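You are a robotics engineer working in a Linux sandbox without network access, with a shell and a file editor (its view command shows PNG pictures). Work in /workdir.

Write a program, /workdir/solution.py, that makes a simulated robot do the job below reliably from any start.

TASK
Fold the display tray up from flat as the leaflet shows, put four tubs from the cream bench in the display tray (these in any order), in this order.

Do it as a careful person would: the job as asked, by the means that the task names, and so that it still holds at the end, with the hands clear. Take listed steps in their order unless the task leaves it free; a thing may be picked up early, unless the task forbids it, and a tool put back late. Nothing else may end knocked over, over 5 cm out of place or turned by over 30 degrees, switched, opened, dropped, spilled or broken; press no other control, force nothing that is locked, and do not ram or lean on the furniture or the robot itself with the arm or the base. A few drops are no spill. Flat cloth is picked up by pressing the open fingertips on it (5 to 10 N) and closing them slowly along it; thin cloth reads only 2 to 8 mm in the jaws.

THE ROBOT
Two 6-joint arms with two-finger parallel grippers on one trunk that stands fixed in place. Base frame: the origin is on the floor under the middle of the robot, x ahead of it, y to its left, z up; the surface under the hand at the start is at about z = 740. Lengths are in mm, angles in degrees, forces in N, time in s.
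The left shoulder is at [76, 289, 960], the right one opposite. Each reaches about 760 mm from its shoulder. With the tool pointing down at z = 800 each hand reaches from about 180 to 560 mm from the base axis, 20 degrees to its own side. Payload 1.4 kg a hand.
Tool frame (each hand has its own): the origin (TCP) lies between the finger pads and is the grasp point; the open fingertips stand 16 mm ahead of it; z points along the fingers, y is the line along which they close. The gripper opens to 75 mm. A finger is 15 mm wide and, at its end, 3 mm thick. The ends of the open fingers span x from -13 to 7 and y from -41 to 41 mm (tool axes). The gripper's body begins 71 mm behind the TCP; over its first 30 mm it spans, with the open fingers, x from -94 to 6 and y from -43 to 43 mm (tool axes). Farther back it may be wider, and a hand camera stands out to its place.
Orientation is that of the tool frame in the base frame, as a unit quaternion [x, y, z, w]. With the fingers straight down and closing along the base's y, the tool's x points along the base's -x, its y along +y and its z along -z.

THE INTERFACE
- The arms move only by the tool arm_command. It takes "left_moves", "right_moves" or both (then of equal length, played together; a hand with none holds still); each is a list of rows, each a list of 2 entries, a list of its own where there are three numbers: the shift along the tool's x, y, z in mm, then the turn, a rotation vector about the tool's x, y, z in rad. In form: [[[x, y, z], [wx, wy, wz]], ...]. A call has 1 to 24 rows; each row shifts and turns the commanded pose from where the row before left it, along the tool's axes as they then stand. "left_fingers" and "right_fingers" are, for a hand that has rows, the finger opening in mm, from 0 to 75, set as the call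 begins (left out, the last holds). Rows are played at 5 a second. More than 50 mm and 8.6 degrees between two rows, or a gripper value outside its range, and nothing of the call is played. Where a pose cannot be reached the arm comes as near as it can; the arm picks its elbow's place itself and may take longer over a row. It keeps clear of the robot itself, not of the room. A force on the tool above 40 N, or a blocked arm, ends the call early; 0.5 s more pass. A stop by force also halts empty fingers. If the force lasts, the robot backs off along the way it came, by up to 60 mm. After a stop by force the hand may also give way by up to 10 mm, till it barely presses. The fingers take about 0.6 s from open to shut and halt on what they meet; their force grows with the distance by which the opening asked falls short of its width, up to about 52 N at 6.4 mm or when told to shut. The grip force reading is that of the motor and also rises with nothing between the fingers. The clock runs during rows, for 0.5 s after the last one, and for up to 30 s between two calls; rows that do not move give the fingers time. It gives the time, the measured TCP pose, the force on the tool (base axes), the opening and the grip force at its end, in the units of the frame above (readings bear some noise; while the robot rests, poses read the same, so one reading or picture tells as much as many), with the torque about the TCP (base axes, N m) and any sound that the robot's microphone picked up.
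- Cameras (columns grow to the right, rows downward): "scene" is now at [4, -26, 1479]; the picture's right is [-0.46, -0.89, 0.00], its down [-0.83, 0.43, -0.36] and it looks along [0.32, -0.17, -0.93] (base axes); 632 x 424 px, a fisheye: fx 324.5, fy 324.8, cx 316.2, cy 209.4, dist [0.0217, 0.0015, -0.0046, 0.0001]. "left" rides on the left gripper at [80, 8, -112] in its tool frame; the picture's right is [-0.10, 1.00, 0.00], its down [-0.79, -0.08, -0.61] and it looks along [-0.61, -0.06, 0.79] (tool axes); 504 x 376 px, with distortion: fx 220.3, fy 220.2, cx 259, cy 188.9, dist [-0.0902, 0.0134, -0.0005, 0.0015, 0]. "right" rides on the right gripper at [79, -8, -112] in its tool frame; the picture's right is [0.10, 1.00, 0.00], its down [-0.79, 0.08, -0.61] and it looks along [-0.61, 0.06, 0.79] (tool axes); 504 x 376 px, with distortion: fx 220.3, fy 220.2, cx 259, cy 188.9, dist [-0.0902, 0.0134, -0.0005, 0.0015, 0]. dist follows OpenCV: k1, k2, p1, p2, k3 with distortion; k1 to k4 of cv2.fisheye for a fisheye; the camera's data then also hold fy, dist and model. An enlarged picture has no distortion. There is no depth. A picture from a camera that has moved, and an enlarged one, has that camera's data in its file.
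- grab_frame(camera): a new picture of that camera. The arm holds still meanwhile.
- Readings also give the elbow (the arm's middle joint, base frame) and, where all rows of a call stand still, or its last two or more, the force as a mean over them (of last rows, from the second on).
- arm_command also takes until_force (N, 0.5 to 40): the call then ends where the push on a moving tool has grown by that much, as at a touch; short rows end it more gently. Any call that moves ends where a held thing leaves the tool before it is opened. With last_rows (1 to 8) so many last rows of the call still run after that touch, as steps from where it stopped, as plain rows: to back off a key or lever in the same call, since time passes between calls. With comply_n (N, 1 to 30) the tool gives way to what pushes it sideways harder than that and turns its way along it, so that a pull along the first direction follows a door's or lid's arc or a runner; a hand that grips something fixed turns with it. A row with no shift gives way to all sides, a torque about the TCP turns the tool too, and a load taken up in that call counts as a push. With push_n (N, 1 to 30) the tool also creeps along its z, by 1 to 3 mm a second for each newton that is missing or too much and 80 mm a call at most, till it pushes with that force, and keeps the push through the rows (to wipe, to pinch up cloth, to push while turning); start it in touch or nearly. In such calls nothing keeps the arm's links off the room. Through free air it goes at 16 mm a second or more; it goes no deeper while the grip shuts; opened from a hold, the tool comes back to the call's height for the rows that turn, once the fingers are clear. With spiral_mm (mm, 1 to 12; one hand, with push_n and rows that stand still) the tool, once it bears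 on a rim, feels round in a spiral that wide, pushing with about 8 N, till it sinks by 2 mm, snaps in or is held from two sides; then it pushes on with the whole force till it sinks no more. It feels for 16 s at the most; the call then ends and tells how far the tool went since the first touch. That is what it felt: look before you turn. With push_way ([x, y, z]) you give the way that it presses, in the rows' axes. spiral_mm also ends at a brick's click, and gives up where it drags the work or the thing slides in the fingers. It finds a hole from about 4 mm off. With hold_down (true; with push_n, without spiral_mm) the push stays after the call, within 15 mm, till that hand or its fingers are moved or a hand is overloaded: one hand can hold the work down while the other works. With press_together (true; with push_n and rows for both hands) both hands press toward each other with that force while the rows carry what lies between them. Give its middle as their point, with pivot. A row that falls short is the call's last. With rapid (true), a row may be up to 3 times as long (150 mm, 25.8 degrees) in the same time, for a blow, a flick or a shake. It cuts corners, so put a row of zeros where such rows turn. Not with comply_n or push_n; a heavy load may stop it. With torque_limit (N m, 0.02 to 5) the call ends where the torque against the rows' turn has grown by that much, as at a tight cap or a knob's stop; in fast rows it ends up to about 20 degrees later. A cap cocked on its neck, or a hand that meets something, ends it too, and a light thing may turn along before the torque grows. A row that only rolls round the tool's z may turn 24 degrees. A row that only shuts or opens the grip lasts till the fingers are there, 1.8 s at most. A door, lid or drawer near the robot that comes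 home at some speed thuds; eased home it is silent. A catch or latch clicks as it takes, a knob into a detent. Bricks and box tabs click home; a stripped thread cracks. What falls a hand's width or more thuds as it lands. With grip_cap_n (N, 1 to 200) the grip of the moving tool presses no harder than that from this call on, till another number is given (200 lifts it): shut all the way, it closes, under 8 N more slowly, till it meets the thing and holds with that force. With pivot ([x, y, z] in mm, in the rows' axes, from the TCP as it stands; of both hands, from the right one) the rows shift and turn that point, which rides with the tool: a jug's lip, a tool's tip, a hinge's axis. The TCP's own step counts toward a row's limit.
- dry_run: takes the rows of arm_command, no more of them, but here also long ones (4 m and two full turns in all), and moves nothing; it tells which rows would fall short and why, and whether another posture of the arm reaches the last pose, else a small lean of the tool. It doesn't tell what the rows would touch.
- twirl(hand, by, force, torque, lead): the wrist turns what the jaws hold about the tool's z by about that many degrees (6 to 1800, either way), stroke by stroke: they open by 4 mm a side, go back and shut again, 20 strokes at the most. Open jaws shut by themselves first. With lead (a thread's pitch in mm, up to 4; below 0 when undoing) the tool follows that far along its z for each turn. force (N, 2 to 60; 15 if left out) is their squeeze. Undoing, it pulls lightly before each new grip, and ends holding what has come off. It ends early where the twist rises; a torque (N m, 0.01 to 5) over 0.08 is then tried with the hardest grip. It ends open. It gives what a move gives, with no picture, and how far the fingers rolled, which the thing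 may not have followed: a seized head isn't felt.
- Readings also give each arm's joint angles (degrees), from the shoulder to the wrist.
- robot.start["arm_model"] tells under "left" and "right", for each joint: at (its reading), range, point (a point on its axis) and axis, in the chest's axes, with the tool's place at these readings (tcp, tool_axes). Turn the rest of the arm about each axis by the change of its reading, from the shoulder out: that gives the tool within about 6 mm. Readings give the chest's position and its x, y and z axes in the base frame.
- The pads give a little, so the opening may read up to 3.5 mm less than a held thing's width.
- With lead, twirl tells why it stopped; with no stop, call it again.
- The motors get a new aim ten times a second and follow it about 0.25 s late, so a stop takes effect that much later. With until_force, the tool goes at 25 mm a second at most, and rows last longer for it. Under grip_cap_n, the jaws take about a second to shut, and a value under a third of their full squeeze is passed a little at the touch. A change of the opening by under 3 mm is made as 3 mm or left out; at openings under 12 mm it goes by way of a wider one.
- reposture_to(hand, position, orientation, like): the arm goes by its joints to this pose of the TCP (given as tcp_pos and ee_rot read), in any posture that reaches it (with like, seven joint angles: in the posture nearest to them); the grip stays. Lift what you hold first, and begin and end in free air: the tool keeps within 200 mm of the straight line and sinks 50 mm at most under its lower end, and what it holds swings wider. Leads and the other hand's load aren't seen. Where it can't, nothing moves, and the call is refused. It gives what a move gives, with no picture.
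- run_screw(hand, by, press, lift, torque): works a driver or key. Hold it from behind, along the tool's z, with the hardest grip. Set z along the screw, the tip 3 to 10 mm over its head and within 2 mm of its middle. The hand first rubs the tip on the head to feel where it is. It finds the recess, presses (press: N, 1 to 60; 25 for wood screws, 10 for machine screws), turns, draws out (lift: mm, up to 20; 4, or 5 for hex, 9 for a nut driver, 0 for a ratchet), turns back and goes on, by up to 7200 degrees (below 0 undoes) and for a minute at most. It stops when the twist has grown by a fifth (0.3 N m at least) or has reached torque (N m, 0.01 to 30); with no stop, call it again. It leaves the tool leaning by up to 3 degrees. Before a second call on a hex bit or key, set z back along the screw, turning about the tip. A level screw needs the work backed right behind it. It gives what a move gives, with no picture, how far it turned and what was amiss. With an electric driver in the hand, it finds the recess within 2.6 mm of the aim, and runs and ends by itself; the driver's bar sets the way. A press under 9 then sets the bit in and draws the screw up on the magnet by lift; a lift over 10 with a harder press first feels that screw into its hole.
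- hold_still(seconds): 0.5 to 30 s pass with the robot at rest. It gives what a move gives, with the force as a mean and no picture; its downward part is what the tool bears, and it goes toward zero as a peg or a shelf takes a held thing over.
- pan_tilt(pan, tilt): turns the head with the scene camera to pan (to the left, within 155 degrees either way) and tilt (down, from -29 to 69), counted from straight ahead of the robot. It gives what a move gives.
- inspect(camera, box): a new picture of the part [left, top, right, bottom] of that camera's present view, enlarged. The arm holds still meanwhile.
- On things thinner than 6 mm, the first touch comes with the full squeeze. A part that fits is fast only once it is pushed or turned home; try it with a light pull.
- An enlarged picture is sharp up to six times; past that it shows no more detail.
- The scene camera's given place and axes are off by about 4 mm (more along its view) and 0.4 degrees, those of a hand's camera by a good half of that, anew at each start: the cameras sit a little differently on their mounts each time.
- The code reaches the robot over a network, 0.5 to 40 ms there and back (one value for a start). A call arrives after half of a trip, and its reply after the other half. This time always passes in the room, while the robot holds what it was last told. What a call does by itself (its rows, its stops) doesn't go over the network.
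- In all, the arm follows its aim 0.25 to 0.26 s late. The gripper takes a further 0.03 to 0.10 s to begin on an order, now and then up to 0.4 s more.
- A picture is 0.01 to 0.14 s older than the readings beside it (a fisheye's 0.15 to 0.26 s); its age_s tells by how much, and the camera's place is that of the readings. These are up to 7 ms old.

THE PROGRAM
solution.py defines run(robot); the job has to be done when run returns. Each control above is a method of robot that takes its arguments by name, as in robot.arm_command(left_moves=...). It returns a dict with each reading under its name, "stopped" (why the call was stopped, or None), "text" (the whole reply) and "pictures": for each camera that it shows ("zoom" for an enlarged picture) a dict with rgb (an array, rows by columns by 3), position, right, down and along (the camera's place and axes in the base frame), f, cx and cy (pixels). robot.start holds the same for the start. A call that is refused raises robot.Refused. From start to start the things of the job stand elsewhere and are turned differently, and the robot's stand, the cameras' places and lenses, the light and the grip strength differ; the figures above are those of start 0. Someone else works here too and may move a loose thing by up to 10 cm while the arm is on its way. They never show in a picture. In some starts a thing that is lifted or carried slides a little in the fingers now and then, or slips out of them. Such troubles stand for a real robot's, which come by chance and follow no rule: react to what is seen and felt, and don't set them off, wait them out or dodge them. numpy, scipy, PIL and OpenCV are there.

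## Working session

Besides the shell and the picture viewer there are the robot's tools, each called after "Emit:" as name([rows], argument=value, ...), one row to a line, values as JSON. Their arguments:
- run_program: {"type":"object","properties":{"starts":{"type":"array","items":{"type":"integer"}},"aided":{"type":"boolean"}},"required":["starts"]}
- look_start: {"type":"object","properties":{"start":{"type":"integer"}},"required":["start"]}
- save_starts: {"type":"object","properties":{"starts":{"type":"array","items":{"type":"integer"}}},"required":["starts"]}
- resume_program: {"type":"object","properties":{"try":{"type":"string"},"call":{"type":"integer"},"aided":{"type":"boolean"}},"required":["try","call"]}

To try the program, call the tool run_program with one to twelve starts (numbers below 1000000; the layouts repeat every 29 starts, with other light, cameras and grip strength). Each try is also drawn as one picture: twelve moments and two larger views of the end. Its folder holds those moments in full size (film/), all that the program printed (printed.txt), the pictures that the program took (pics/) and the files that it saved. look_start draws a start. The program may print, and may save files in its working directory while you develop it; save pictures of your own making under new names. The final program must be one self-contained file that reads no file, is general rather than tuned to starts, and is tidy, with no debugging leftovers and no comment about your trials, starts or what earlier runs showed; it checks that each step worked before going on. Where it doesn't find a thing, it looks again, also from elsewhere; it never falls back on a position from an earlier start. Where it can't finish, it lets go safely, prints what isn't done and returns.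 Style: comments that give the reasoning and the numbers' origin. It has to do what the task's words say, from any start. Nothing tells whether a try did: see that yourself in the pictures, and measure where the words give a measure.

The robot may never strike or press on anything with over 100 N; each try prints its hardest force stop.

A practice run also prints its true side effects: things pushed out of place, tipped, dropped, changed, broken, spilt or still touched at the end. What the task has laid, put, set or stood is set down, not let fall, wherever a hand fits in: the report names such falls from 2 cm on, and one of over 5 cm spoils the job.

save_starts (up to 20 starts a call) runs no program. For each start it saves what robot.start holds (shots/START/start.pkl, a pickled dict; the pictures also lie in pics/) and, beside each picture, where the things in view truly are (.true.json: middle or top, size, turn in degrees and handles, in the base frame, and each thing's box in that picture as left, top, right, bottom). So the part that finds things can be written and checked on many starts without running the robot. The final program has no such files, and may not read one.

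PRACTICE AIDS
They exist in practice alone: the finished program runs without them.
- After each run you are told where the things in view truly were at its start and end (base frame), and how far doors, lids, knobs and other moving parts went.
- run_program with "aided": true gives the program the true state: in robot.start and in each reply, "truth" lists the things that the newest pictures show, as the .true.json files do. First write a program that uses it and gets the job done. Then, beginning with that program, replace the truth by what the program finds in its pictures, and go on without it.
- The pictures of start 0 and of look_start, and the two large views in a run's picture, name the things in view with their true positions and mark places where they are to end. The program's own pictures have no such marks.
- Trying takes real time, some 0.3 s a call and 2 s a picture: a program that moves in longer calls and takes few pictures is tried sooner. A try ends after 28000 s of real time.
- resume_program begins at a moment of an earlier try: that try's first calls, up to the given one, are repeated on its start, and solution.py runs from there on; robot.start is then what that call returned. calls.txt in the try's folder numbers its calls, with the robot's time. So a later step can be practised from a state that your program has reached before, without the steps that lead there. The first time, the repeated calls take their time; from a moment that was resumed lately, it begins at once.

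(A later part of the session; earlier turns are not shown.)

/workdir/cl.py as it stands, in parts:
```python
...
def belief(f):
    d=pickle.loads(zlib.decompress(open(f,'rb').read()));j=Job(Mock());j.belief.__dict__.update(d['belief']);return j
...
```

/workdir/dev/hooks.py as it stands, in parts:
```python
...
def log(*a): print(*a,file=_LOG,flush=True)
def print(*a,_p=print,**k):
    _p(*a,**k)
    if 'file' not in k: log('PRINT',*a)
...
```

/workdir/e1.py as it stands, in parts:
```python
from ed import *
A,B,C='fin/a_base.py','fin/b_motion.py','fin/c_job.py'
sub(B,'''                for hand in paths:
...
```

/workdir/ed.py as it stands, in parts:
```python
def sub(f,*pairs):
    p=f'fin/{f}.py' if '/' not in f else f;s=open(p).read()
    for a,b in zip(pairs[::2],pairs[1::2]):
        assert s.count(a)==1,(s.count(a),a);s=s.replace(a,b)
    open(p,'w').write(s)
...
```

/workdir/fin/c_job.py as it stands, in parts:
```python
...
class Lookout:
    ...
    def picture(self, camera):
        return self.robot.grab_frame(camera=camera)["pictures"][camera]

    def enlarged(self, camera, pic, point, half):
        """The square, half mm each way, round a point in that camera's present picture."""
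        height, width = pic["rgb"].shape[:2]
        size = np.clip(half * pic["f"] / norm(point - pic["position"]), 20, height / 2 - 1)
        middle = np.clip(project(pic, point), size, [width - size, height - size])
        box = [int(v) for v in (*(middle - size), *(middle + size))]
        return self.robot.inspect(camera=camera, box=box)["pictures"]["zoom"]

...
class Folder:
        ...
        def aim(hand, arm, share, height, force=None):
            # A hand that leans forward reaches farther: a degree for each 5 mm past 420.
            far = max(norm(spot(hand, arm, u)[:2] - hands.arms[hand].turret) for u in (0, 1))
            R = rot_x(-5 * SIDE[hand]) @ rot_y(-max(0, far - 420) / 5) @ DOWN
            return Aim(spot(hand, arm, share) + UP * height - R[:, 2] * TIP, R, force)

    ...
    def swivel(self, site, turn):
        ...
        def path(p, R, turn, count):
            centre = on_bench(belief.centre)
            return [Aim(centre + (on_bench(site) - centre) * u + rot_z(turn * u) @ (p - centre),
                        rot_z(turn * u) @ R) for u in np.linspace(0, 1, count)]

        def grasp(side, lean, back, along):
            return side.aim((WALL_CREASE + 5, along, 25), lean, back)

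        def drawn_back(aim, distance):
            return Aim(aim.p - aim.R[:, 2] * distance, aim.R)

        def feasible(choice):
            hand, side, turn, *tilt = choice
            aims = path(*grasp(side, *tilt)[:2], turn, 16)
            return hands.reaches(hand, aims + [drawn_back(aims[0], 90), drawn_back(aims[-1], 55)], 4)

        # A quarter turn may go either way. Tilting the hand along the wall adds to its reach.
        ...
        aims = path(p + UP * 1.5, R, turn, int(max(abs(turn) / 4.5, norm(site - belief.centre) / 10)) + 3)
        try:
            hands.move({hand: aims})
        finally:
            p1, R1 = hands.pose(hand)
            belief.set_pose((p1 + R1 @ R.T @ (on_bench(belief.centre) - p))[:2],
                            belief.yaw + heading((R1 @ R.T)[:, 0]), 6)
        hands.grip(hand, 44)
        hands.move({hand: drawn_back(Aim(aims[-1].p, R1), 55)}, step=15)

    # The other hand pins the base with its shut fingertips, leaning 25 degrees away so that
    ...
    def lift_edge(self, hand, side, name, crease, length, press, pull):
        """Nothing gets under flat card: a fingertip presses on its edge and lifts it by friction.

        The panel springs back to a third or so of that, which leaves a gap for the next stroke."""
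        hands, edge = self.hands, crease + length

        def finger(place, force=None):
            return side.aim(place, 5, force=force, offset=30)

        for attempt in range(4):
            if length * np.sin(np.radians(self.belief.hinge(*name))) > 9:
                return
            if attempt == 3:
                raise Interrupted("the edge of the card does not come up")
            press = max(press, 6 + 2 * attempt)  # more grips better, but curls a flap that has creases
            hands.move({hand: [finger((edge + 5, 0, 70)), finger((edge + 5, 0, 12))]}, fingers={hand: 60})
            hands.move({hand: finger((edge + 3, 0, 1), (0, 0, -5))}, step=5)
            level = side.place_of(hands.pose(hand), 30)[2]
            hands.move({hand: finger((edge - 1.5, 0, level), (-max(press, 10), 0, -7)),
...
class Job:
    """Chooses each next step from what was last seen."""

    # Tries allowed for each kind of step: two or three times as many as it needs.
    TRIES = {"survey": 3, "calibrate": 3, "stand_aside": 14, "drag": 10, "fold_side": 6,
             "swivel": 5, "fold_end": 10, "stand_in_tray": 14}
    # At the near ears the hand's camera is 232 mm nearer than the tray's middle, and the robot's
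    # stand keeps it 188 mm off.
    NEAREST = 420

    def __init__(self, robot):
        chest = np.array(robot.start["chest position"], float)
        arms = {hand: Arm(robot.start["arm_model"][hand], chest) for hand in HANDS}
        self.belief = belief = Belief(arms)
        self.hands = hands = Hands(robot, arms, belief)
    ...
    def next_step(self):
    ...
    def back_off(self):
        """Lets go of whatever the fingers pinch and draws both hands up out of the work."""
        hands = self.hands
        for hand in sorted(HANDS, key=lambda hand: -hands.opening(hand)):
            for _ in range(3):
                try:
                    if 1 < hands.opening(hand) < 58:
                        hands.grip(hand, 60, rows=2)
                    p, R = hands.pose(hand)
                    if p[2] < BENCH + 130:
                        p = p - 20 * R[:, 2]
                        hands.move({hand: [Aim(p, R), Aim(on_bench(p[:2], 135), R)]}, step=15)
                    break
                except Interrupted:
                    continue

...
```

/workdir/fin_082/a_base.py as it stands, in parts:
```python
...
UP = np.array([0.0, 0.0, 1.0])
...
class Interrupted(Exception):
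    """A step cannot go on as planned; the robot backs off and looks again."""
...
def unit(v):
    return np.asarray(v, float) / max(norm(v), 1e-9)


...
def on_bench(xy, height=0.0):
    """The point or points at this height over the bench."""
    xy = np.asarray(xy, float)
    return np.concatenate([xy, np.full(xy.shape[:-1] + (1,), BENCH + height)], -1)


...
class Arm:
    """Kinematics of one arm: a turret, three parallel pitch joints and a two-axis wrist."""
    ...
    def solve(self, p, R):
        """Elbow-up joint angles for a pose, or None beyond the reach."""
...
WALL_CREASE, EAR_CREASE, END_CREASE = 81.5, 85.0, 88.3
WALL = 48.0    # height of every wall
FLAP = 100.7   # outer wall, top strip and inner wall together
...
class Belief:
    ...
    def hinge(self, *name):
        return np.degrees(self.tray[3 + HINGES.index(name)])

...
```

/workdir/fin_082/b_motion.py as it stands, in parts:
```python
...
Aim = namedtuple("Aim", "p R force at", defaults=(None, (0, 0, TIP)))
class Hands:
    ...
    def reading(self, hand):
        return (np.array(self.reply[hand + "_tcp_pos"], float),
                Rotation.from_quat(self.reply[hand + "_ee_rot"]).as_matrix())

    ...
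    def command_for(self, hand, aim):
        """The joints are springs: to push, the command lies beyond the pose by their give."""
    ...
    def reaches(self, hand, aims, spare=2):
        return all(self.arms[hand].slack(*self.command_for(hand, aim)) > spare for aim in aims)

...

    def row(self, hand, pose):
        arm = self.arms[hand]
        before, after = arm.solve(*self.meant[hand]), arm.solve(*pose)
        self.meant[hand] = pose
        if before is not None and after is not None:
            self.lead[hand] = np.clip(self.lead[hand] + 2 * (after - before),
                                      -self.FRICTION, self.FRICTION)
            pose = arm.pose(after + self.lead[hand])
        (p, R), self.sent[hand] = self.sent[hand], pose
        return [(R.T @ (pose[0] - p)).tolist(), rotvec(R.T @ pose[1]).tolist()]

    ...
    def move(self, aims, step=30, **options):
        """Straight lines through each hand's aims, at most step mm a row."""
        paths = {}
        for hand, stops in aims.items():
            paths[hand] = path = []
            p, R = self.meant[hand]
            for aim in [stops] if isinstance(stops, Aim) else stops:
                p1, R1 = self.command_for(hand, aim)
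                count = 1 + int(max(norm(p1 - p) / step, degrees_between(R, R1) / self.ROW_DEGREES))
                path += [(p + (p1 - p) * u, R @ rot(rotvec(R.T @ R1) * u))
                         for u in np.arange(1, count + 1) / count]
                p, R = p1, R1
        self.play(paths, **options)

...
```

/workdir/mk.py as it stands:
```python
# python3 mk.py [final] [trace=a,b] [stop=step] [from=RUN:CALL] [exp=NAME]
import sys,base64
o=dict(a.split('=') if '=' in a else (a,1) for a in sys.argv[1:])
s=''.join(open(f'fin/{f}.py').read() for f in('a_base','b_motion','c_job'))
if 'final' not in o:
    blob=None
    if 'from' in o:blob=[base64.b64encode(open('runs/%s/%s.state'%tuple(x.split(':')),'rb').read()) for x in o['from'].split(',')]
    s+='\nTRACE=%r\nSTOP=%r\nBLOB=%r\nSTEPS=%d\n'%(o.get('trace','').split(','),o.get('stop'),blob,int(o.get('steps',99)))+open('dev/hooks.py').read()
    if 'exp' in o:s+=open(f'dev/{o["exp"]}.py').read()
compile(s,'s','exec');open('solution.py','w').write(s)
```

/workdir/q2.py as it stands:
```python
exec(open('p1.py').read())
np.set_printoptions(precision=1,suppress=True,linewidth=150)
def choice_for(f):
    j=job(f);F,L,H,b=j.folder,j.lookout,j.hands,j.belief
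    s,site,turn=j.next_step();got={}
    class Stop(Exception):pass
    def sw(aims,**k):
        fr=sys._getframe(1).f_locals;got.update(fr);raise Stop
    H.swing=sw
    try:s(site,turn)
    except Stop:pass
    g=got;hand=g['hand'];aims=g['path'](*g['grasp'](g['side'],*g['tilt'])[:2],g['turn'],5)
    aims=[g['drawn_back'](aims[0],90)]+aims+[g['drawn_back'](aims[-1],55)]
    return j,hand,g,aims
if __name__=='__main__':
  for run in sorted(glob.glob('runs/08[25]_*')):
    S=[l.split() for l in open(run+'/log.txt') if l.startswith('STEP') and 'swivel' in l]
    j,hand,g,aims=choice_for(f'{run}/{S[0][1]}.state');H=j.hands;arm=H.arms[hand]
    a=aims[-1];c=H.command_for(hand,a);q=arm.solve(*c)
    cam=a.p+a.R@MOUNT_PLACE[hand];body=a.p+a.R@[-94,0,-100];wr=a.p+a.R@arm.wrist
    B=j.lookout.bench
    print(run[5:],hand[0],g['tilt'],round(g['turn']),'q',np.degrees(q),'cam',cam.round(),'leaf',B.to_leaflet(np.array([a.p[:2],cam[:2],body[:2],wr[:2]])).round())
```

```bash
cd /workdir; ls runs/085_start30023/film; python3 - <<'E'
import glob
from PIL import Image
fs=sorted(glob.glob('/workdir/runs/085_start30023/pics/*'));print([f.split('/')[-1] for f in fs if f.endswith('png')][:200][-60:])
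E
```

```text
00_0s.png
01_35s.png
02_74s.png
03_103s.png
04_140s.png
05_220s.png
06_290s.png
07_424s.png
08_496s.png
09_524s.png
10_573s.png
11_603s.png
['118_scene.png', '119_zoom.png', '130_scene.png', '131_zoom.png', '134_left.png', '140_right.png', '149_right.png', '157_zoom.png', '166_zoom.png', '175_zoom.png', '180_scene.png', '181_zoom.png', '184_right.png', '190_left.png', '198_left.png', '206_zoom.png', '216_zoom.png', '225_zoom.png', '229_scene.png', '230_zoom.png', '233_left.png', '241_zoom.png', '243_zoom.png', '245_zoom.png', '247_zoom.png', '251_scene.png', '252_zoom.png', '255_left.png', '260_right.png', '269_right.png', '277_right.png', '328_scene.png', '329_zoom.png', '332_right.png', '337_left.png', '345_left.png', '387_scene.png', '388_zoom.png', '389_zoom.png', '392_left.png', '396_scene.png', '401_scene.png', '402_zoom.png', '403_zoom.png', '406_left.png', '410_scene.png', '415_scene.png', '416_zoom.png', '417_zoom.png', '420_right.png', '424_scene.png', '429_scene.png', '430_zoom.png', '431_zoom.png', '434_right.png', '438_scene.png', '440_zoom.png', '446_scene.png', '447_zoom.png', '448_zoom.png']
```

```bash
cd /workdir; cat > dev/sw.py <<'E'

def experiment(j):
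    H,L,F=j.hands,j.lookout,j.folder
    play=H.play
    def traced(paths,*a,**k):
        try:play(paths,*a,**k)
        finally:
            for h in paths:
                q=H.arms[h].solve(*H.sent[h])
                log('@@',H.robot.n,h,'sent q',None if q is None else np.degrees(q).round(1),'is',np.array(H.reply[h+'_joint angles'])[Arm.JOINTS],'sent p',H.sent[h][0].round(),H.reading(h)[0].round())
    H.play=traced
    s,*d=j.next_step();s(*d)
    log('@@',H.reply['text'][:300])
    pic=L.picture('scene');cv2.imwrite('sc.png',pic['rgb'][...,::-1])
    z=L.enlarged('scene',pic,H.reading('left')[0]+UP*100,260);cv2.imwrite('zo.png',z['rgb'][...,::-1])
E
python3 mk.py from=085_start30023:199 exp=sw
```

```text
(no output)
```

Emit:
resume_program(try="085_start30023", call=199)

```text
start 30023: the program crashed; ended at 301 s after 0 calls; force stops 0; side effects: none; picture: runs/086_start30023/film.png
truly, at the start (base frame, mm): display tray middle [368.0, -29.0, 741.0], turned -99.0 degrees; tub middle [289.0, -279.0, 780.0], turned -121.0 degrees; display tray inside top [371.0, -30.0, 743.0], turned -99.0 degrees; tub middle [495.0, -346.0, 780.0], turned -50.0 degrees; tub middle [410.0, 278.0, 780.0], turned -86.0 degrees; tub middle [298.0, 280.0, 780.0], turned -54.0 degrees; display tray left front ear middle [283.0, 107.0, 741.0], turned to 0.0 degrees (shut 90.0, open 0.0); display tray left inner wall middle [393.0, 136.0, 741.0], turned to 0.0 degrees (shut 90.0, open 0.0); display tray left wall top middle [389.0, 109.0, 741.0], turned to 0.0 degrees (shut 90.0, open 0.0); display tray left outer wall middle [385.0, 82.0, 741.0], turned to 0.0 degrees (shut 90.0, open 0.0); display tray right wall top middle [346.0, -167.0, 741.0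], turned to 0.0 degrees (shut 90.0, open 0.0); display tray right inner wall middle [342.0, -194.0, 741.0], turned to 0.0 degrees (shut 90.0, open 0.0); display tray right front ear middle [246.0, -133.0, 741.0], turned to 0.0 degrees (shut 90.0, open 0.0); display tray right outer wall middle [350.0, -140.0, 741.0], turned to 0.0 degrees (shut 90.0, open 0.0); display tray front wall middle [263.0, -13.0, 741.0], turned to 0.0 degrees (shut 90.0, open 0.0); display tray left back ear middle [489.0, 75.0, 741.0], turned to 0.0 degrees (shut 90.0, open 0.0)
truly, at the end (base frame, mm): display tray middle [443.0, 77.0, 741.0], turned 179.0 degrees; tub middle [347.0, -318.0, 780.0], turned -131.0 degrees; display tray inside top [443.0, 73.0, 743.0], turned 179.0 degrees; tub middle [414.0, 423.0, 780.0], turned -60.0 degrees; tub middle [314.0, 423.0, 780.0], turned -17.0 degrees; tub middle [495.0, -346.0, 780.0], turned -50.0 degrees; display tray right front ear middle [354.0, 125.0, 767.0], turned to 82.1 degrees (shut 90.0, open 0.0); display tray front wall middle [444.0, 160.0, 766.0], turned to 86.2 degrees (shut 90.0, open 0.0); display tray right inner wall middle [276.0, 79.0, 742.0], turned to -0.0 degrees (shut 90.0, open 0.0); display tray right wall top middle [303.0, 79.0, 742.0], turned to -0.0 degrees (shut 90.0, open 0.0); display tray right outer wall middle [331.0, 78.0, 742.0], turned to 0.0 degrees (shut 90.0, open 0.0)
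truly, parts that move: display tray left front ear turns from 90 (shut) to 0 (open) degrees: 0 at the start, -77.9 to 164.9 on the way, 83.3 at the end; display tray left inner wall turns from 90 (shut) to 0 (open) degrees: 0 at the start, 0 to 0.2 on the way, 0.2 at the end; display tray left wall top turns from 90 (shut) to 0 (open) degrees: 0 at the start, -0.1 to 0.2 on the way, 0.1 at the end; display tray left outer wall turns from 90 (shut) to 0 (open) degrees: 0 at the start, -0.1 to 0.2 on the way, 0 at the end; display tray right wall top turns from 90 (shut) to 0 (open) degrees: 0 at the start, 0 to 0 on the way, -0 at the end; display tray right inner wall turns from 90 (shut) to 0 (open) degrees: 0 at the start, 0 to 0 on the way, -0 at the end; display tray right front ear turns from 90 (shut) to 0 (open) degrees: 0 at the start, -77.9 to 160.8 on the way, 82.1 at the end; display tray right outer wall turns from 90 (shut) to 0 (open) degrees: 0 at the start, 0 to 0.4 on the way, 0 at the end
Traceback (most recent call last):
  File "solution.py", line 2052, in run
    if 'experiment' in globals():experiment(Job(robot))
                                 ~~~~~~~~~~^^^^^^^^^^^^
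  File "solution.py", line 2067, in experiment
    s,*d=j.next_step();s(*d)
         ~~~~~~~~~~~^^
  File "solution.py", line 2035, in _next
    _save(self,'');r=_old(self)
    ~~~~~^^^^^^^^^
  File "solution.py", line 2033, in _save
    open('%d.state'%d['n'],'wb').write(_zl.compress(_pk.dumps(d)))
                                                    ~~~~~~~~~^^^
AttributeError: Can't get local object 'experiment.<locals>.traced'
```

```bash
cd /workdir; grep "@@" runs/086_start30023/log.txt | cut -c1-220; ls runs/086_start30023
```

```text
199.state
calls.txt
film
film.png
log.txt
pics
printed.txt
solution.py
```

```bash
cd /workdir; python3 - <<'E'
s=open('dev/sw.py').read()
s=s.replace("    H.play=traced\n    s,*d=j.next_step();s(*d)","    s,*d=j.next_step();H.play=traced;s(*d)")
open('dev/sw.py','w').write(s)
E
python3 mk.py from=085_start30023:199 exp=sw
```

```text
(no output)
```

Emit:
resume_program(try="085_start30023", call=199)

```text
start 30023: the program ran to its end; ended at 317 s after 10 calls; force stops 0; side effects: none; picture: runs/087_start30023/film.png
truly, at the start (base frame, mm): display tray middle [368.0, -29.0, 741.0], turned -99.0 degrees; tub middle [289.0, -279.0, 780.0], turned -121.0 degrees; display tray inside top [371.0, -30.0, 743.0], turned -99.0 degrees; tub middle [495.0, -346.0, 780.0], turned -50.0 degrees; tub middle [410.0, 278.0, 780.0], turned -86.0 degrees; tub middle [298.0, 280.0, 780.0], turned -54.0 degrees; display tray left front ear middle [283.0, 107.0, 741.0], turned to 0.0 degrees (shut 90.0, open 0.0); display tray left inner wall middle [393.0, 136.0, 741.0], turned to 0.0 degrees (shut 90.0, open 0.0); display tray left wall top middle [389.0, 109.0, 741.0], turned to 0.0 degrees (shut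 90.0, open 0.0); display tray left outer wall middle [385.0, 82.0, 741.0], turned to 0.0 degrees (shut 90.0, open 0.0); display tray right wall top middle [346.0, -167.0, 741.0], turned to 0.0 degrees (shut 90.0, open 0.0); display tray right inner wall middle [342.0, -194.0, 741.0], turned to 0.0 degrees (shut 90.0, open 0.0); display tray right front ear middle [246.0, -133.0, 741.0], turned to 0.0 degrees (shut 90.0, open 0.0); display tray right outer wall middle [350.0, -140.0, 741.0], turned to 0.0 degrees (shut 90.0, open 0.0); display tray front wall middle [263.0, -13.0, 741.0], turned to 0.0 degrees (shut 90.0, open 0.0); display tray left back ear middle [489.0, 75.0, 741.0], turned to 0.0 degrees (shut 90.0, open 0.0)
truly, at the end (base frame, mm): display tray middle [434.0, 76.0, 742.0], turned 90.0 degrees; tub middle [347.0, -318.0, 780.0], turned -131.0 degrees; display tray inside top [430.0, 76.0, 743.0], turned 90.0 degrees; tub middle [414.0, 423.0, 780.0], turned -60.0 degrees; tub middle [314.0, 423.0, 780.0], turned -17.0 degrees; tub middle [495.0, -346.0, 780.0], turned -50.0 degrees; display tray front wall middle [520.0, 76.0, 765.0], turned to 78.8 degrees (shut 90.0, open 0.0); display tray right front ear middle [484.0, 166.0, 771.0], turned to 81.9 degrees (shut 90.0, open 0.0); display tray right outer wall middle [434.0, 188.0, 742.0], turned to 0.8 degrees (shut 90.0, open 0.0); display tray right wall top middle [434.0, 216.0, 742.0], turned to 0.0 degrees (shut 90.0, open 0.0); display tray left front ear middle [484.0, -13.0, 771.0], turned to 83.1 degrees (shut 90.0, open 0.0); display tray right inner wall middle [433.0, 243.0, 742.0], turned to 0.0 degrees (shut 90.0, open 0.0); display tray right back ear middle [387.0, 166.0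, 767.0], turned to 81.8 degrees (shut 90.0, open 0.0); display tray back wall middle [351.0, 76.0, 766.0], turned to 86.4 degrees (shut 90.0, open 0.0); display tray left outer wall middle [434.0, -36.0, 742.0], turned to 0.0 degrees (shut 90.0, open 0.0); display tray left back ear middle [387.0, -15.0, 767.0], turned to 80.8 degrees (shut 90.0, open 0.0)
truly, parts that move: display tray left front ear turns from 90 (shut) to 0 (open) degrees: 0 at the start, 0 to 83.3 on the way, 83.1 at the end; display tray left inner wall turns from 90 (shut) to 0 (open) degrees: 0 at the start, 0 to 0 on the way, 0 at the end; display tray left wall top turns from 90 (shut) to 0 (open) degrees: 0 at the start, 0 to 0 on the way, 0 at the end; display tray left outer wall turns from 90 (shut) to 0 (open) degrees: 0 at the start, -0.3 to 0 on the way, 0 at the end; display tray right wall top turns from 90 (shut) to 0 (open) degrees: 0 at the start, 0 to 0 on the way, 0 at the end; display tray right inner wall turns from 90 (shut) to 0 (open) degrees: 0 at the start, 0 to 0 on the way, 0 at the end; display tray right front ear turns from 90 (shut) to 0 (open) degrees: 0 at the start, 0 to 82.1 on the way, 81.9 at the end; display tray right outer wall turns from 90 (shut) to 0 (open) degrees: 0 at the start, 0 to 0.8 on the way, 0.8 at the end
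```

```bash
cd /workdir; grep "@@" runs/087_start30023/log.txt | cut -c1-220; ls runs/087_start30023
```

```text
@@ 200 left sent q [ 17.9   5.3 127.7  20.1  84.7  20.8] is [ 17.5   4.7 127.7  22.   84.7  19.2] sent p [370. 167. 868.] [364. 173. 869.]
@@ 201 left sent q [ 17.9   5.3 127.7  20.1  84.7  20.8] is [ 17.6   4.7 127.7  21.1  84.7  20.1] sent p [370. 167. 868.] [367. 170. 870.]
@@ 203 left sent q [ 18.7  23.9 127.1   1.9  85.5  21.4] is [ 18.5  23.1 127.8   3.   84.9  20.7] sent p [402. 154. 785.] [395. 156. 786.]
@@ 204 left sent q [ 18.7  23.9 127.1   1.9  85.5  21.4] is [ 18.7  23.3 127.5   2.2  85.3  20.8] sent p [402. 154. 785.] [399. 154. 787.]
@@ 205 left sent q [ 19.2  69.   42.2  68.7  65.8 -70.7] is [ 19.1  67.1  45.6  66.6  66.  -69.1] sent p [524. 106. 779.] [523. 108. 781.]
@@ 206 left sent q [ 19.2  69.   42.2  68.7  65.8 -70.7] is [ 19.2  68.   44.1  67.8  66.  -70.2] sent p [524. 106. 779.] [522. 108. 780.]
@@ 207 left sent q None is [ 16.2  71.   25.1  73.5  67.3 -71.9] sent p [527. 139. 833.] [581. 122. 837.]
@@ t: 316.9
199.state
calls.txt
film
film.png
log.txt
pics
printed.txt
sc.png
solution.py
zo.png
```

```bash
cd /workdir; grep -n "lift_edge(" fin/c_job.py; python3 - <<'E'
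from ed import *
sub('fin/b_motion.py',
'''                p1, R1 = self.command_for(hand, aim)
''','''                p1, R1 = self.command_for(hand, aim)
                if self.arms[hand].solve(p1, R1) is None:  # the arm would tilt the hand far off
                    raise Interrupted(f"the {hand} hand cannot get to {aim.p.round()}")
''',
'''    def row(self, hand, pose):
''','''    def drawn_in(self, hand, aim):
        """The aim itself, or else the nearest one toward the turret that the arm reaches."""
        inward = np.r_[unit(self.arms[hand].turret - aim.p[:2]), 0]
        aims = (Aim(aim.p + inward * mm, aim.R) for mm in range(0, 100, 5))
        return next((nearer for nearer in aims if self.reaches(hand, [nearer], 0)), aim)

    def row(self, hand, pose):
''')
sub('fin/c_job.py',
'''                        hands.move({hand: [Aim(p, R), Aim(on_bench(p[:2], 135), R)]}, step=15)
''','''                        hands.move({hand: [hands.drawn_in(hand, Aim(place, R))
                                           for place in (p, on_bench(p[:2], 135))]}, step=15)
''',
'''        def feasible(choice):
            hand, side, turn, *tilt = choice
            aims = path(*grasp(side, *tilt)[:2], turn, 16)
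            return hands.reaches(hand, aims + [drawn_back(aims[0], 90), drawn_back(aims[-1], 55)], 4)
''','''        def lifted(aim):
            return Aim(aim.p + 45 * UP, aim.R)  # the fingertips are then 20 mm over the wall

        def feasible(choice):
            hand, side, turn, *tilt = choice
            aims = path(*grasp(side, *tilt)[:2], turn, 16)
            return hands.reaches(hand, aims + [drawn_back(aims[0], 90)], 4) and hands.reaches(
                hand, [lifted(aims[-1])], 12)
''',
'''        hands.move({hand: drawn_back(Aim(aims[-1].p, R1), 55)}, step=15)
''','''        hands.move({hand: hands.drawn_in(hand, lifted(aims[-1]))}, step=15)
''')
E
sed -i "s/aims+\[g\['drawn_back'\](aims\[-1\],55)\]/aims+[g['lifted'](aims[-1])]/" q2.py; python3 mk.py final >/dev/null; python3 q2.py | cut -c1-90; sed -n '/    def fold_end/,/    def bend_end/p' fin/c_job.py; awk '/^STEP 211 /,/^STEP 247 /' runs/085_start30031/log.txt | grep "see\|lift_edge   r" | cut -c1-130
```

```text
529:    def lift_edge(self, hand, side, name, crease, length, press, pull):
572:                self.lift_edge(hand, side, wall, WALL_CREASE, WALL, press=13, pull=6)
670:                    self.lift_edge(hand, side, ("outer", end), END_CREASE, FLAP, press=6, pull=2.5)
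082_start30013 r [5, 30, -48] 88 q [ 24.3  62.5  46.1  61.8  60.2 -65. ] cam [ 531. -171. 
082_start30014 r [5, 30, -48] 87 q [ 23.4  64.5  42.1  63.7  59.6 -66.1] cam [ 541. -181. 
082_start30015 r [5, 30, -48] 88 q [ 21.8  66.9  37.9  68.1  59.4 -62.8] cam [ 541. -181. 
082_start30016 r [5, 30, -48] 85 q [ 23.3  63.2  44.4  60.4  59.1 -65.2] cam [ 541. -181. 
082_start30017 r [5, 30, -48] 91 q [ 22.   65.5  40.4  64.3  58.5 -64.8] cam [ 541. -181. 
082_start30018 r [5, 30, -48] 88 q [ 23.4  64.7  42.2  64.4  61.4 -59.5] cam [ 541. -181. 
082_start30019 r [5, 30, -48] 89 q [ 21.1  67.5  36.6  69.   58.7 -65.9] cam [ 541. -181. 
082_start30020 r [5, 30, -48] 85 q [ 24.2  63.9  42.7  62.3  62.8 -66.1] cam [ 541. -181. 
082_start30021 r [5, 30, -48] 90 q [ 21.9  65.8  39.6  64.7  59.  -64.4] cam [ 541. -181. 
082_start30022 r [5, 30, -48] 88 q [ 23.3  65.6  40.1  66.9  61.1 -62.9] cam [ 541. -181. 
082_start30023 l [8, 25, -45] -91 q [ 16.9  60.3  50.1  66.   62.4 -71.4] cam [536. 246. 8
082_start30024 r [5, 30, -48] 89 q [ 24.1  63.4  44.2  62.2  60.2 -62.3] cam [ 536. -176. 
085_start30023 l [8, 25, -45] -90 q [ 17.   60.4  49.8  66.2  62.4 -71.2] cam [536. 246. 8
085_start30025 r [5, 30, -48] 88 q [ 21.9  64.7  42.1  68.3  59.5 -68.6] cam [ 531. -176. 
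085_start30026 r [5, 30, -48] 93 q [ 23.6  65.4  40.9  65.6  62.  -61.9] cam [ 541. -181. 
085_start30027 r [2, 35, -50] 88 q [ 20.8  66.9  38.3  58.2  56.9 -66.4] cam [ 567. -194. 
085_start30028 r [5, 30, -48] 90 q [ 21.6  61.2  48.5  60.8  58.7 -62.2] cam [ 531. -181. 
085_start30029 r [5, 30, -48] 91 q [ 23.   65.2  41.8  65.   60.4 -65.4] cam [ 541. -181. 
085_start30030 l [8, 25, -45] -94 q [ 17.2  63.7  43.6  72.9  62.6 -70.4] cam [536. 231. 8
085_start30031 r [5, 30, -48] 88 q [ 27.1  68.5  35.3  67.7  60.5 -61.6] cam [ 531. -141. 
085_start30032 l [2, 35, -50] -91 q [ 16.4  66.7  39.1  63.3  54.4 -71.4] cam [567. 219. 8
085_start30033 r [5, 30, -48] 90 q [ 20.8  69.1  34.   73.3  59.6 -67.2] cam [ 541. -181. 
085_start30034 r [5, 30, -48] 91 q [ 22.3  65.3  40.7  64.5  59.5 -64.2] cam [ 541. -181. 
085_start30035 r [5, 30, -48] 91 q [ 22.   62.2  47.6  64.2  59.2 -62.4] cam [ 531. -181. 
    def fold_end(self, hand):
        side = Side.facing(self.belief, hand)
        end = side.outward[0]
        self.begun.add(("outer", end))
        self.pin(hand, side)
        heard = self.hands.clicks
        try:
            if self.belief.hinge("outer", end) > 80:
                self.hands.move({hand: [side.aim((84.5, 0, height), 0) for height in (100, 17)]},
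                                step=15, fingers={hand: 36})
            else:
                if self.belief.hinge("top", end) < 25:
                    self.lift_edge(hand, side, ("outer", end), END_CREASE, FLAP, press=6, pull=2.5)
                    self.raise_end(hand, side)
                    self.bend_end(hand, side)
                else:
                    self.raise_bent_end(hand, side)
                self.roll_over(hand, side)
            self.tuck(hand, side)
            self.press_home(hand, side)
            self.tucks[end] += 1
        finally:
            self.clicks[end] += self.hands.clicks - heard
        for part in ("outer", "top", "inner"):
            self.belief.set_hinge((part, end), 90, spread=1)
        self.unpin(hand, side)

    def raise_end(self, hand, side):
        """Scoops up the whole end flap, as a long wall, till it stands against the ears."""
        pivot = np.array([END_CREASE, 0, CARD / 2])

        def at(angle, force):
            scoop = FLAP * toward(angle) - 12 * toward(65) + 6 * toward(-25)
            push = 78 * toward(angle) + 4 * toward(angle - 90)
            share = np.clip((angle - 55) / 25, 0, 1)
            return side.aim(pivot + scoop + (push - scoop) * share, np.interp(angle, (50, 90), (25, 50)),
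                            force=force * toward(angle + 90))

        self.hands.shut(hand)
        self.hands.move({hand: [side.aim((212, 0, 100), 25), side.aim((208, 0, 20), 25)]})
        self.hands.move({hand: [side.aim((202, 0, 6.5), 25), at(10, 0)]}, step=8)
        self.hands.move({hand: [at(angle, 2.5) for angle in np.linspace(15, 90, 12)]}, step=12)

    # An end is rolled with the fingers 40 mm apart and leaning outward by 50 degrees. The upper
    # one then lies on the inner wall, and the lower one keeps the outer wall from swinging out.

    def bend_end(self, hand, side):
   see left True q 0.74 m 2 [427.5  45.9] 88.7 [86 83 86 86 79 84  0  0  0  0  0  0] | T 
   see right True q 0.59 m 2 [427.  47.] 88.3 [87 83 86 86 79 84  0  0  0  0  0  0] | T 
 220   336 lift_edge   r [166.4  -3.8  11.5] L [5 1] e [ 2.2 -3.6 -3. ] F [0 0 2] w 60.3 0.1
 221   338 lift_edge   r [164.5  -1.2   4.3] L [5 1] e [ 2.  -1.   4.2] F [ 1 -2 16] w 60.3 0.0
 222   340 lift_edge   r [157.   -2.2   5.1] L [5 1] e [28.2 -4.8 -0.2] F [ 8  5 13] w 61.2 4.2
 223   342 lift_edge   r [96.4  2.2 85.7] L [8 2] e [ 0.7  0.8 -2.4] F [ 4 -6  0] w 60.3 0.1
 224   343 lift_edge   r [139.4  -0.7  87.7] L [5 1] e [ 0.5 -0.7 -1.9] F [-3  5 -1] w 60.3 0.2
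 225   344 lift_edge   r [192.1  -0.4 127.5] L [14  2] e [ 2.9 -0.5 -3.2] F [-1  5  0] w 60.3 0.1
   see right True q 0.67 m 3 [426.6  47.2] 88.4 [87 83 86 85 79 84  0  0  0  0  0  0] | T 
 228   347 lift_edge   r [165.   -6.   13.5] L [4 1] e [ 0.8 -5.9 -0.9] F [0 0 1] w 60.3 0.0
 229   348 lift_edge   r [164.2  -3.    4.1] L [4 1] e [ 1.6 -2.8  4. ] F [ 1 -2 14] w 60.3 0.1
 230   350 lift_edge   r [155.1  -4.2   4.9] L [5 1] e [26.5 -6.7 -0.6] F [11 -3 11] w 61.2 3.4
 231   352 lift_edge   r [92.6  2.8 86.6] L [9 2] e [ 2.1  1.1 -1. ] F [ 3 -5  0] w 60.3 0.1
 232   353 lift_edge   r [135.9  -2.3  88.2] L [5 1] e [-0.9 -2.2 -1.6] F [-4  5 -1] w 60.3 0.1
 233   354 lift_edge   r [189.7  -0.2 130.5] L [14  2] e [ 0.5 -0.3 -0.1] F [-1  5  0] w 60.3 0.0
   see right True q 0.68 m 2 [426.4  47.3] 88.5 [87 83 86 85 79 84  0  0  0  0  0  0] | T 
 236   357 lift_edge   r [167.2  -2.6  15. ] L [4 1] e [ 2.9 -2.5  0.5] F [1 0 2] w 60.3 0.0
 237   358 lift_edge   r [164.8  -0.3   4.2] L [5 1] e [ 2.2 -0.1  4. ] F [ 3 -1 14] w 60.3 0.0
 238   360 lift_edge   r [154.6  -1.8   5.5] L [5 1] e [26.  -4.3 -0. ] F [10  1 10] w 61.2 3.6
 239   362 lift_edge   r [86.6  2.5 85.4] L [10  2] e [ 0.1  0.4 -1.7] F [ 3 -5  0] w 60.3 0.0
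 240   364 lift_edge   r [136.9  -3.3  88.4] L [5 1] e [ 0.5 -3.2 -1.3] F [-3  5 -1] w 60.3 0.0
 241   365 lift_edge   r [190.8  -0.7 127.2] L [14  2] e [ 1.6 -0.8 -3.4] F [-2  5  0] w 60.3 0.1
   see right True q 0.68 m 2 [426.3  47.3] 88.5 [87 83 85 85 79 84  0  0  0  2  0  0] | T 
   see scene True q 0.89 m 1 [425.4  49.6] 88.8 [87 83 85 85 79 85  0  0  0  1  2  2] | T 
```

```bash
cd /workdir; python3 - <<'E'
from ed import *
sub('fin/c_job.py',
'''        def lifted(aim):
            return Aim(aim.p + 45 * UP, aim.R)  # the fingertips are then 20 mm over the wall

''','',
'''            return hands.reaches(hand, aims + [drawn_back(aims[0], 90)], 4) and hands.reaches(
                hand, [lifted(aims[-1])], 12)
''','''            # The arm is at its straightest as it lets go, where a small error costs much reach.
            return (hands.reaches(hand, aims + [drawn_back(aims[0], 90)], 4)
                    and hands.reaches(hand, [drawn_back(aims[-1], 55)], 12))
''',
'''hands.drawn_in(hand, lifted(aims[-1]))}''','''hands.drawn_in(hand, drawn_back(aims[-1], 55))}''',
'''    def lift_edge(self, hand, side, name, crease, length, press, pull):
''','''    def lift_edge(self, hand, side, name, crease, length, gap, press, pull):
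''',
'''self.belief.hinge(*name))) > 9:''','''self.belief.hinge(*name))) > gap:''',
'''                self.lift_edge(hand, side, wall, WALL_CREASE, WALL, press=13, pull=6)
''','''                # The scooping fingertips pass the edge 7 mm up, and are 6 mm thick together.
                self.lift_edge(hand, side, wall, WALL_CREASE, WALL, gap=14, press=13, pull=6)
''',
'''END_CREASE, FLAP, press=6, pull=2.5)''','''END_CREASE, FLAP, gap=12, press=6, pull=2.5)''',
'''    # Tries allowed for each kind of step: two or three times as many as it needs.
    TRIES = {"survey": 3, "calibrate": 3, "stand_aside": 14, "drag": 10, "fold_side": 6,
             "swivel": 5, "fold_end": 10, "stand_in_tray": 14}
''','''    # Tries allowed for each kind of step: some four times as many as it needs.
    TRIES = {"survey": 5, "calibrate": 4, "stand_aside": 16, "drag": 14, "fold_side": 10,
             "swivel": 6, "fold_end": 10, "stand_in_tray": 16}
''')
E
sed -i "s/aims+\[g\['lifted'\](aims\[-1\])\]/aims+[g['drawn_back'](aims[-1],55)]/" q2.py; python3 mk.py final >/dev/null; python3 q2.py | cut -c1-72 | grep -v "r \[5, 30"; python3 - <<'E'
import glob,re
rows=[]
for f in sorted(glob.glob('/workdir/runs/077*/log.txt')+glob.glob('/workdir/runs/08[25]*/log.txt')):
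    L=open(f).read().split('\n')
    last=None;prev=None;nl=0
    for i,l in enumerate(L):
        if l.startswith('STEP'): nl=0;prev=None
        m=re.match(r'\s*see (\w+) True.*\] +-?[\d.]+ \[([^\]]*)\]',l)
        if m: last=[int(x) for x in m.group(2).split()]
        if re.match(r'\s*\d+\s+\d+ raise_end',l) and prev!='raise_end' and last:
            cand=[a for a in (last[6],last[9]) if a<70]
            rows.append((max(cand),nl//8))
        m=re.match(r'\s*\d+\s+\d+ (\w+)',l)
        if m:
            prev=m.group(1);nl+=prev=='lift_edge'
rows.sort();print(' '.join(f"{a}/{n}" for a,n in rows))
E
```

```text
082_start30023 l [8, 25, -45] -91 q [ 14.2  61.1  47.7  69.1  62.5 -74.5
085_start30023 l [8, 25, -45] -90 q [ 14.2  61.3  47.3  69.3  62.4 -74.3
085_start30027 r [2, 35, -50] 88 q [ 17.4  64.4  43.2  58.1  56.3 -70.4]
085_start30030 l [8, 25, -45] -94 q [ 14.4  64.4  41.2  76.   62.6 -73.4
085_start30032 l [2, 35, -50] -91 q [ 13.   65.   42.4  64.1  53.9 -75.4
5/1 5/2 6/1 6/1 6/1 8/1 10/1 13/1 14/1 15/1 16/1 16/1 16/1 17/1 17/1 17/1 17/1 17/1 17/1 17/3 18/1 18/1 18/1 18/1 18/1 18/1 18/1 18/1 18/1 18/1 18/1 18/1 18/2 18/2 19/1 19/1 19/1 19/1 19/1 19/1 19/1 19/1 19/1 19/1 19/1 19/1 19/2 19/2 20/1 20/1 20/1 20/1 20/1 20/1 20/1 20/1 20/2 20/2 20/2 20/2 20/3 21/1 21/1 21/1 21/2 21/3
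```

```bash
cd /workdir; sed -i 's/END_CREASE, FLAP, gap=12, press=6/END_CREASE, FLAP, gap=9, press=6/' fin/c_job.py; python3 mk.py
```

```text
(no output)
```

Emit:
run_program(starts=[30036,30037,30038,30039,30040,30041,30042,30043,30044,30045,30052,30061])

```text
start 30036: the program ran to its end; ended at 593 s after 390 calls; force stops 1, the hardest at 40 N; side effects: none; picture: runs/088_start30036/film.png
truly, at the start (base frame, mm): display tray middle [504.0, -61.0, 741.0], turned -83.0 degrees; tub middle [464.0, -385.0, 780.0], turned -84.0 degrees; display tray inside top [508.0, -61.0, 743.0], turned -83.0 degrees; tub middle [454.0, 218.0, 780.0], turned -65.0 degrees; tub middle [401.0, -294.0, 780.0], turned -75.0 degrees; tub middle [358.0, 219.0, 780.0], turned -92.0 degrees; display tray right front ear middle [414.0, -194.0, 741.0], turned to 0.0 degrees (shut 90.0, open 0.0); display tray front wall middle [399.0, -73.0, 741.0], turned to 0.0 degrees (shut 90.0, open 0.0); display tray right wall top middle [520.0, -200.0, 741.0], turned to 0.0 degrees (shut 90.0, open 0.0); display tray right outer wall middle [516.0, -173.0, 741.0], turned to 0.0 degrees (shut 90.0, open 0.0); display tray right inner wall middle [523.0, -227.0, 741.0], turned to 0.0 degrees (shut 90.0, open 0.0); display tray left front ear middle [386.0, 48.0, 741.0], turned to 0.0 degrees (shut 90.0, open 0.0); display tray left inner wall middle [485.0, 105.0, 741.0], turned to 0.0 degrees (shut 90.0, open 0.0); display tray left wall top middle [488.0, 78.0, 741.0], turned to 0.0 degrees (shut 90.0, open 0.0); display tray left outer wall middle [491.0, 51.0, 741.0], turned to 0.0 degrees (shut 90.0, open 0.0); display tray right back ear middle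 [621.0, -170.0, 741.0], turned to 0.0 degrees (shut 90.0, open 0.0)
truly, at the end (base frame, mm): display tray middle [446.0, -16.0, 741.0], turned 91.0 degrees; tub middle [413.0, -55.0, 783.0], turned -74.0 degrees; display tray inside top [442.0, -16.0, 743.0], turned 91.0 degrees; tub middle [477.0, 25.0, 783.0], turned -94.0 degrees; tub middle [409.0, 19.0, 783.0], turned -87.0 degrees; tub middle [482.0, -51.0, 783.0], turned 8.0 degrees; display tray left back ear middle [403.0, -102.0, 765.0], turned to 89.7 degrees (shut 90.0, open 0.0); display tray right back ear middle [400.0, 68.0, 765.0], turned to 89.7 degrees (shut 90.0, open 0.0); display tray left wall top middle [448.0, -101.0, 790.0], turned to 90.6 degrees (shut 90.0, open 0.0); display tray right wall top middle [445.0, 69.0, 790.0], turned to 88.0 degrees (shut 90.0, open 0.0)
truly, parts that move: display tray right front ear turns from 90 (shut) to 0 (open) degrees: 0 at the start, -77.8 to 163.2 on the way, 89.7 at the end; display tray front wall turns from 90 (shut) to 0 (open) degrees: 0 at the start, -0.3 to 161 on the way, 89.4 at the end; display tray right wall top turns from 90 (shut) to 0 (open) degrees: 0 at the start, -0.2 to 99.9 on the way, 88 at the end; display tray right outer wall turns from 90 (shut) to 0 (open) degrees: 0 at the start, 0 to 90.6 on the way, 89.4 at the end; display tray right inner wall turns from 90 (shut) to 0 (open) degrees: 0 at the start, 0 to 110.1 on the way, 91.2 at the end; display tray left front ear turns from 90 (shut) to 0 (open) degrees: 0 at the start, -77.8 to 160.6 on the way, 89.6 at the end; display tray left inner wall turns from 90 (shut) to 0 (open) degrees: 0 at the start, 0 to 109.9 on the way, 88.6 at the end; display tray left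 wall top turns from 90 (shut) to 0 (open) degrees: 0 at the start, -0.1 to 99.3 on the way, 90.6 at the end
drag was interrupted: stopped in row 3 (left hand): the force on the tool passed its limit at 40 N (the readings are from after the stop); the commanded pose is now the measured one
Done: the tray is folded and locked, and the four tubs stand in it.

start 30037: the program ran to its end; ended at 554 s after 365 calls; force stops 0; side effects: none; picture: runs/088_start30037/film.png
truly, at the start (base frame, mm): display tray middle [503.0, 55.0, 741.0], turned -106.0 degrees; tub middle [391.0, 382.0, 780.0], turned -65.0 degrees; display tray inside top [507.0, 54.0, 743.0], turned -106.0 degrees; tub middle [328.0, 222.0, 780.0], turned -98.0 degrees; tub middle [353.0, -188.0, 780.0], turned -78.0 degrees; tub middle [531.0, -198.0, 780.0], turned -85.0 degrees; display tray right front ear middle [369.0, -32.0, 741.0], turned to 0.0 degrees (shut 90.0, open 0.0); display tray right inner wall middle [456.0, -105.0, 741.0], turned to 0.0 degrees (shut 90.0, open 0.0); display tray right wall top middle [464.0, -79.0, 741.0], turned to 0.0 degrees (shut 90.0, open 0.0); display tray front wall middle [401.0, 85.0, 741.0], turned to 0.0 degrees (shut 90.0, open 0.0); display tray right outer wall middle [471.0, -53.0, 741.0], turned to 0.0 degrees (shut 90.0, open 0.0); display tray left front ear middle [437.0, 201.0, 741.0], turned to 0.0 degrees (shut 90.0, open 0.0); display tray right back ear middle [569.0, -91.0, 741.0], turned to 0.0 degrees (shut 90.0, open 0.0); display tray left outer wall middle [534.0, 163.0, 741.0], turned to 0.0 degrees (shut 90.0, open 0.0); display tray left wall top middle [542.0, 189.0, 741.0], turned to 0.0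 degrees (shut 90.0, open 0.0); display tray left inner wall middle [550.0, 215.0, 741.0], turned to 0.0 degrees (shut 90.0, open 0.0)
truly, at the end (base frame, mm): display tray middle [437.0, -15.0, 741.0], turned -89.0 degrees; tub middle [400.0, 21.0, 783.0], turned -91.0 degrees; display tray inside top [441.0, -14.0, 743.0], turned -89.0 degrees; tub middle [470.0, -53.0, 783.0], turned -65.0 degrees; tub middle [469.0, 19.0, 783.0], turned -52.0 degrees; tub middle [397.0, -48.0, 783.0], turned -107.0 degrees; display tray right front ear middle [394.0, -101.0, 765.0], turned to 89.7 degrees (shut 90.0, open 0.0); display tray right wall top middle [439.0, -100.0, 790.0], turned to 88.8 degrees (shut 90.0, open 0.0); display tray left front ear middle [390.0, 70.0, 765.0], turned to 89.7 degrees (shut 90.0, open 0.0); display tray right outer wall middle [439.0, -103.0, 766.0], turned to 89.4 degrees (shut 90.0, open 0.0)
truly, parts that move: display tray right front ear turns from 90 (shut) to 0 (open) degrees: 0 at the start, -78.2 to 160.1 on the way, 89.7 at the end; display tray right inner wall turns from 90 (shut) to 0 (open) degrees: 0 at the start, 0 to 111.7 on the way, 90.4 at the end; display tray right wall top turns from 90 (shut) to 0 (open) degrees: 0 at the start, -0.1 to 99.3 on the way, 88.8 at the end; display tray front wall turns from 90 (shut) to 0 (open) degrees: 0 at the start, -0.1 to 161 on the way, 89.4 at the end; display tray right outer wall turns from 90 (shut) to 0 (open) degrees: 0 at the start, 0 to 93 on the way, 89.4 at the end; display tray left front ear turns from 90 (shut) to 0 (open) degrees: 0 at the start, -77.6 to 165.4 on the way, 89.7 at the end; display tray right back ear turns from 90 (shut) to 0 (open) degrees: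 0 at the start, -78.5 to 159.5 on the way, 89.6 at the end; display tray left outer wall turns from 90 (shut) to 0 (open) degrees: 0 at the start, 0 to 90.5 on the way, 89.4 at the end
Done: the tray is folded and locked, and the four tubs stand in it.

start 30038: the program ran to its end; ended at 587 s after 383 calls; force stops 0; side effects: none; picture: runs/088_start30038/film.png
truly, at the start (base frame, mm): display tray middle [445.0, -43.0, 741.0], turned 117.0 degrees; tub middle [373.0, 314.0, 780.0], turned -72.0 degrees; display tray inside top [441.0, -45.0, 743.0], turned 117.0 degrees; tub middle [371.0, -327.0, 780.0], turned -101.0 degrees; tub middle [573.0, 258.0, 780.0], turned -125.0 degrees; tub middle [516.0, -294.0, 780.0], turned -53.0 degrees; display tray right inner wall middle [368.0, 105.0, 741.0], turned to 0.0 degrees (shut 90.0, open 0.0); display tray right wall top middle [381.0, 81.0, 741.0], turned to 0.0 degrees (shut 90.0, open 0.0); display tray right outer wall middle [393.0, 57.0, 741.0], turned to 0.0 degrees (shut 90.0, open 0.0); display tray right front ear middle [482.0, 113.0, 741.0], turned to 0.0 degrees (shut 90.0, open 0.0); display tray right back ear middle [296.0, 17.0, 741.0], turned to 0.0 degrees (shut 90.0, open 0.0); display tray back wall middle [351.0, -92.0, 741.0], turned to 0.0 degrees (shut 90.0, open 0.0); display tray left back ear middle [408.0, -199.0, 741.0], turned to 0.0 degrees (shut 90.0, open 0.0); display tray front wall middle [539.0, 5.0, 741.0], turned to 0.0 degrees (shut 90.0, open 0.0); display tray left outer wall middle [497.0, -143.0, 741.0], turned to 0.0 degrees (shut 90.0, open 0.0); display tray left wall top middle [509.0, -168.0, 741.0], turned to 0.0 degrees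 (shut 90.0, open 0.0)
truly, at the end (base frame, mm): display tray middle [442.0, -8.0, 741.0], turned -89.0 degrees; tub middle [475.0, -45.0, 783.0], turned -3.0 degrees; display tray inside top [446.0, -8.0, 743.0], turned -89.0 degrees; tub middle [474.0, 25.0, 783.0], turned -50.0 degrees; tub middle [400.0, 29.0, 783.0], turned -129.0 degrees; tub middle [404.0, -38.0, 783.0], turned -99.0 degrees; display tray right front ear middle [398.0, -94.0, 765.0], turned to 89.7 degrees (shut 90.0, open 0.0); display tray right wall top middle [444.0, -93.0, 790.0], turned to 88.0 degrees (shut 90.0, open 0.0); display tray right outer wall middle [444.0, -96.0, 766.0], turned to 89.4 degrees (shut 90.0, open 0.0); display tray left front ear middle [394.0, 76.0, 765.0], turned to 89.7 degrees (shut 90.0, open 0.0)
truly, parts that move: display tray right inner wall turns from 90 (shut) to 0 (open) degrees: 0 at the start, 0 to 110.7 on the way, 91.1 at the end; display tray right wall top turns from 90 (shut) to 0 (open) degrees: 0 at the start, 0 to 99.8 on the way, 88 at the end; display tray right outer wall turns from 90 (shut) to 0 (open) degrees: 0 at the start, 0 to 92.7 on the way, 89.4 at the end; display tray right front ear turns from 90 (shut) to 0 (open) degrees: 0 at the start, -78.3 to 158.8 on the way, 89.7 at the end; display tray right back ear turns from 90 (shut) to 0 (open) degrees: 0 at the start, -77.7 to 159.2 on the way, 89.6 at the end; display tray back wall turns from 90 (shut) to 0 (open) degrees: 0 at the start, -0.2 to 161 on the way, 89.4 at the end; display tray left back ear turns from 90 (shut) to 0 (open) degrees: 0 at the start, -77.7 to 164 on the way, 89.7 at the end; display tray front wall turns from 90 (shut) to 0 (open) degrees: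 0 at the start, -0.1 to 161.1 on the way, 89.4 at the end
Done: the tray is folded and locked, and the four tubs stand in it.

start 30039: the program ran to its end; ended at 597 s after 401 calls; force stops 0; side effects: none; picture: runs/088_start30039/film.png
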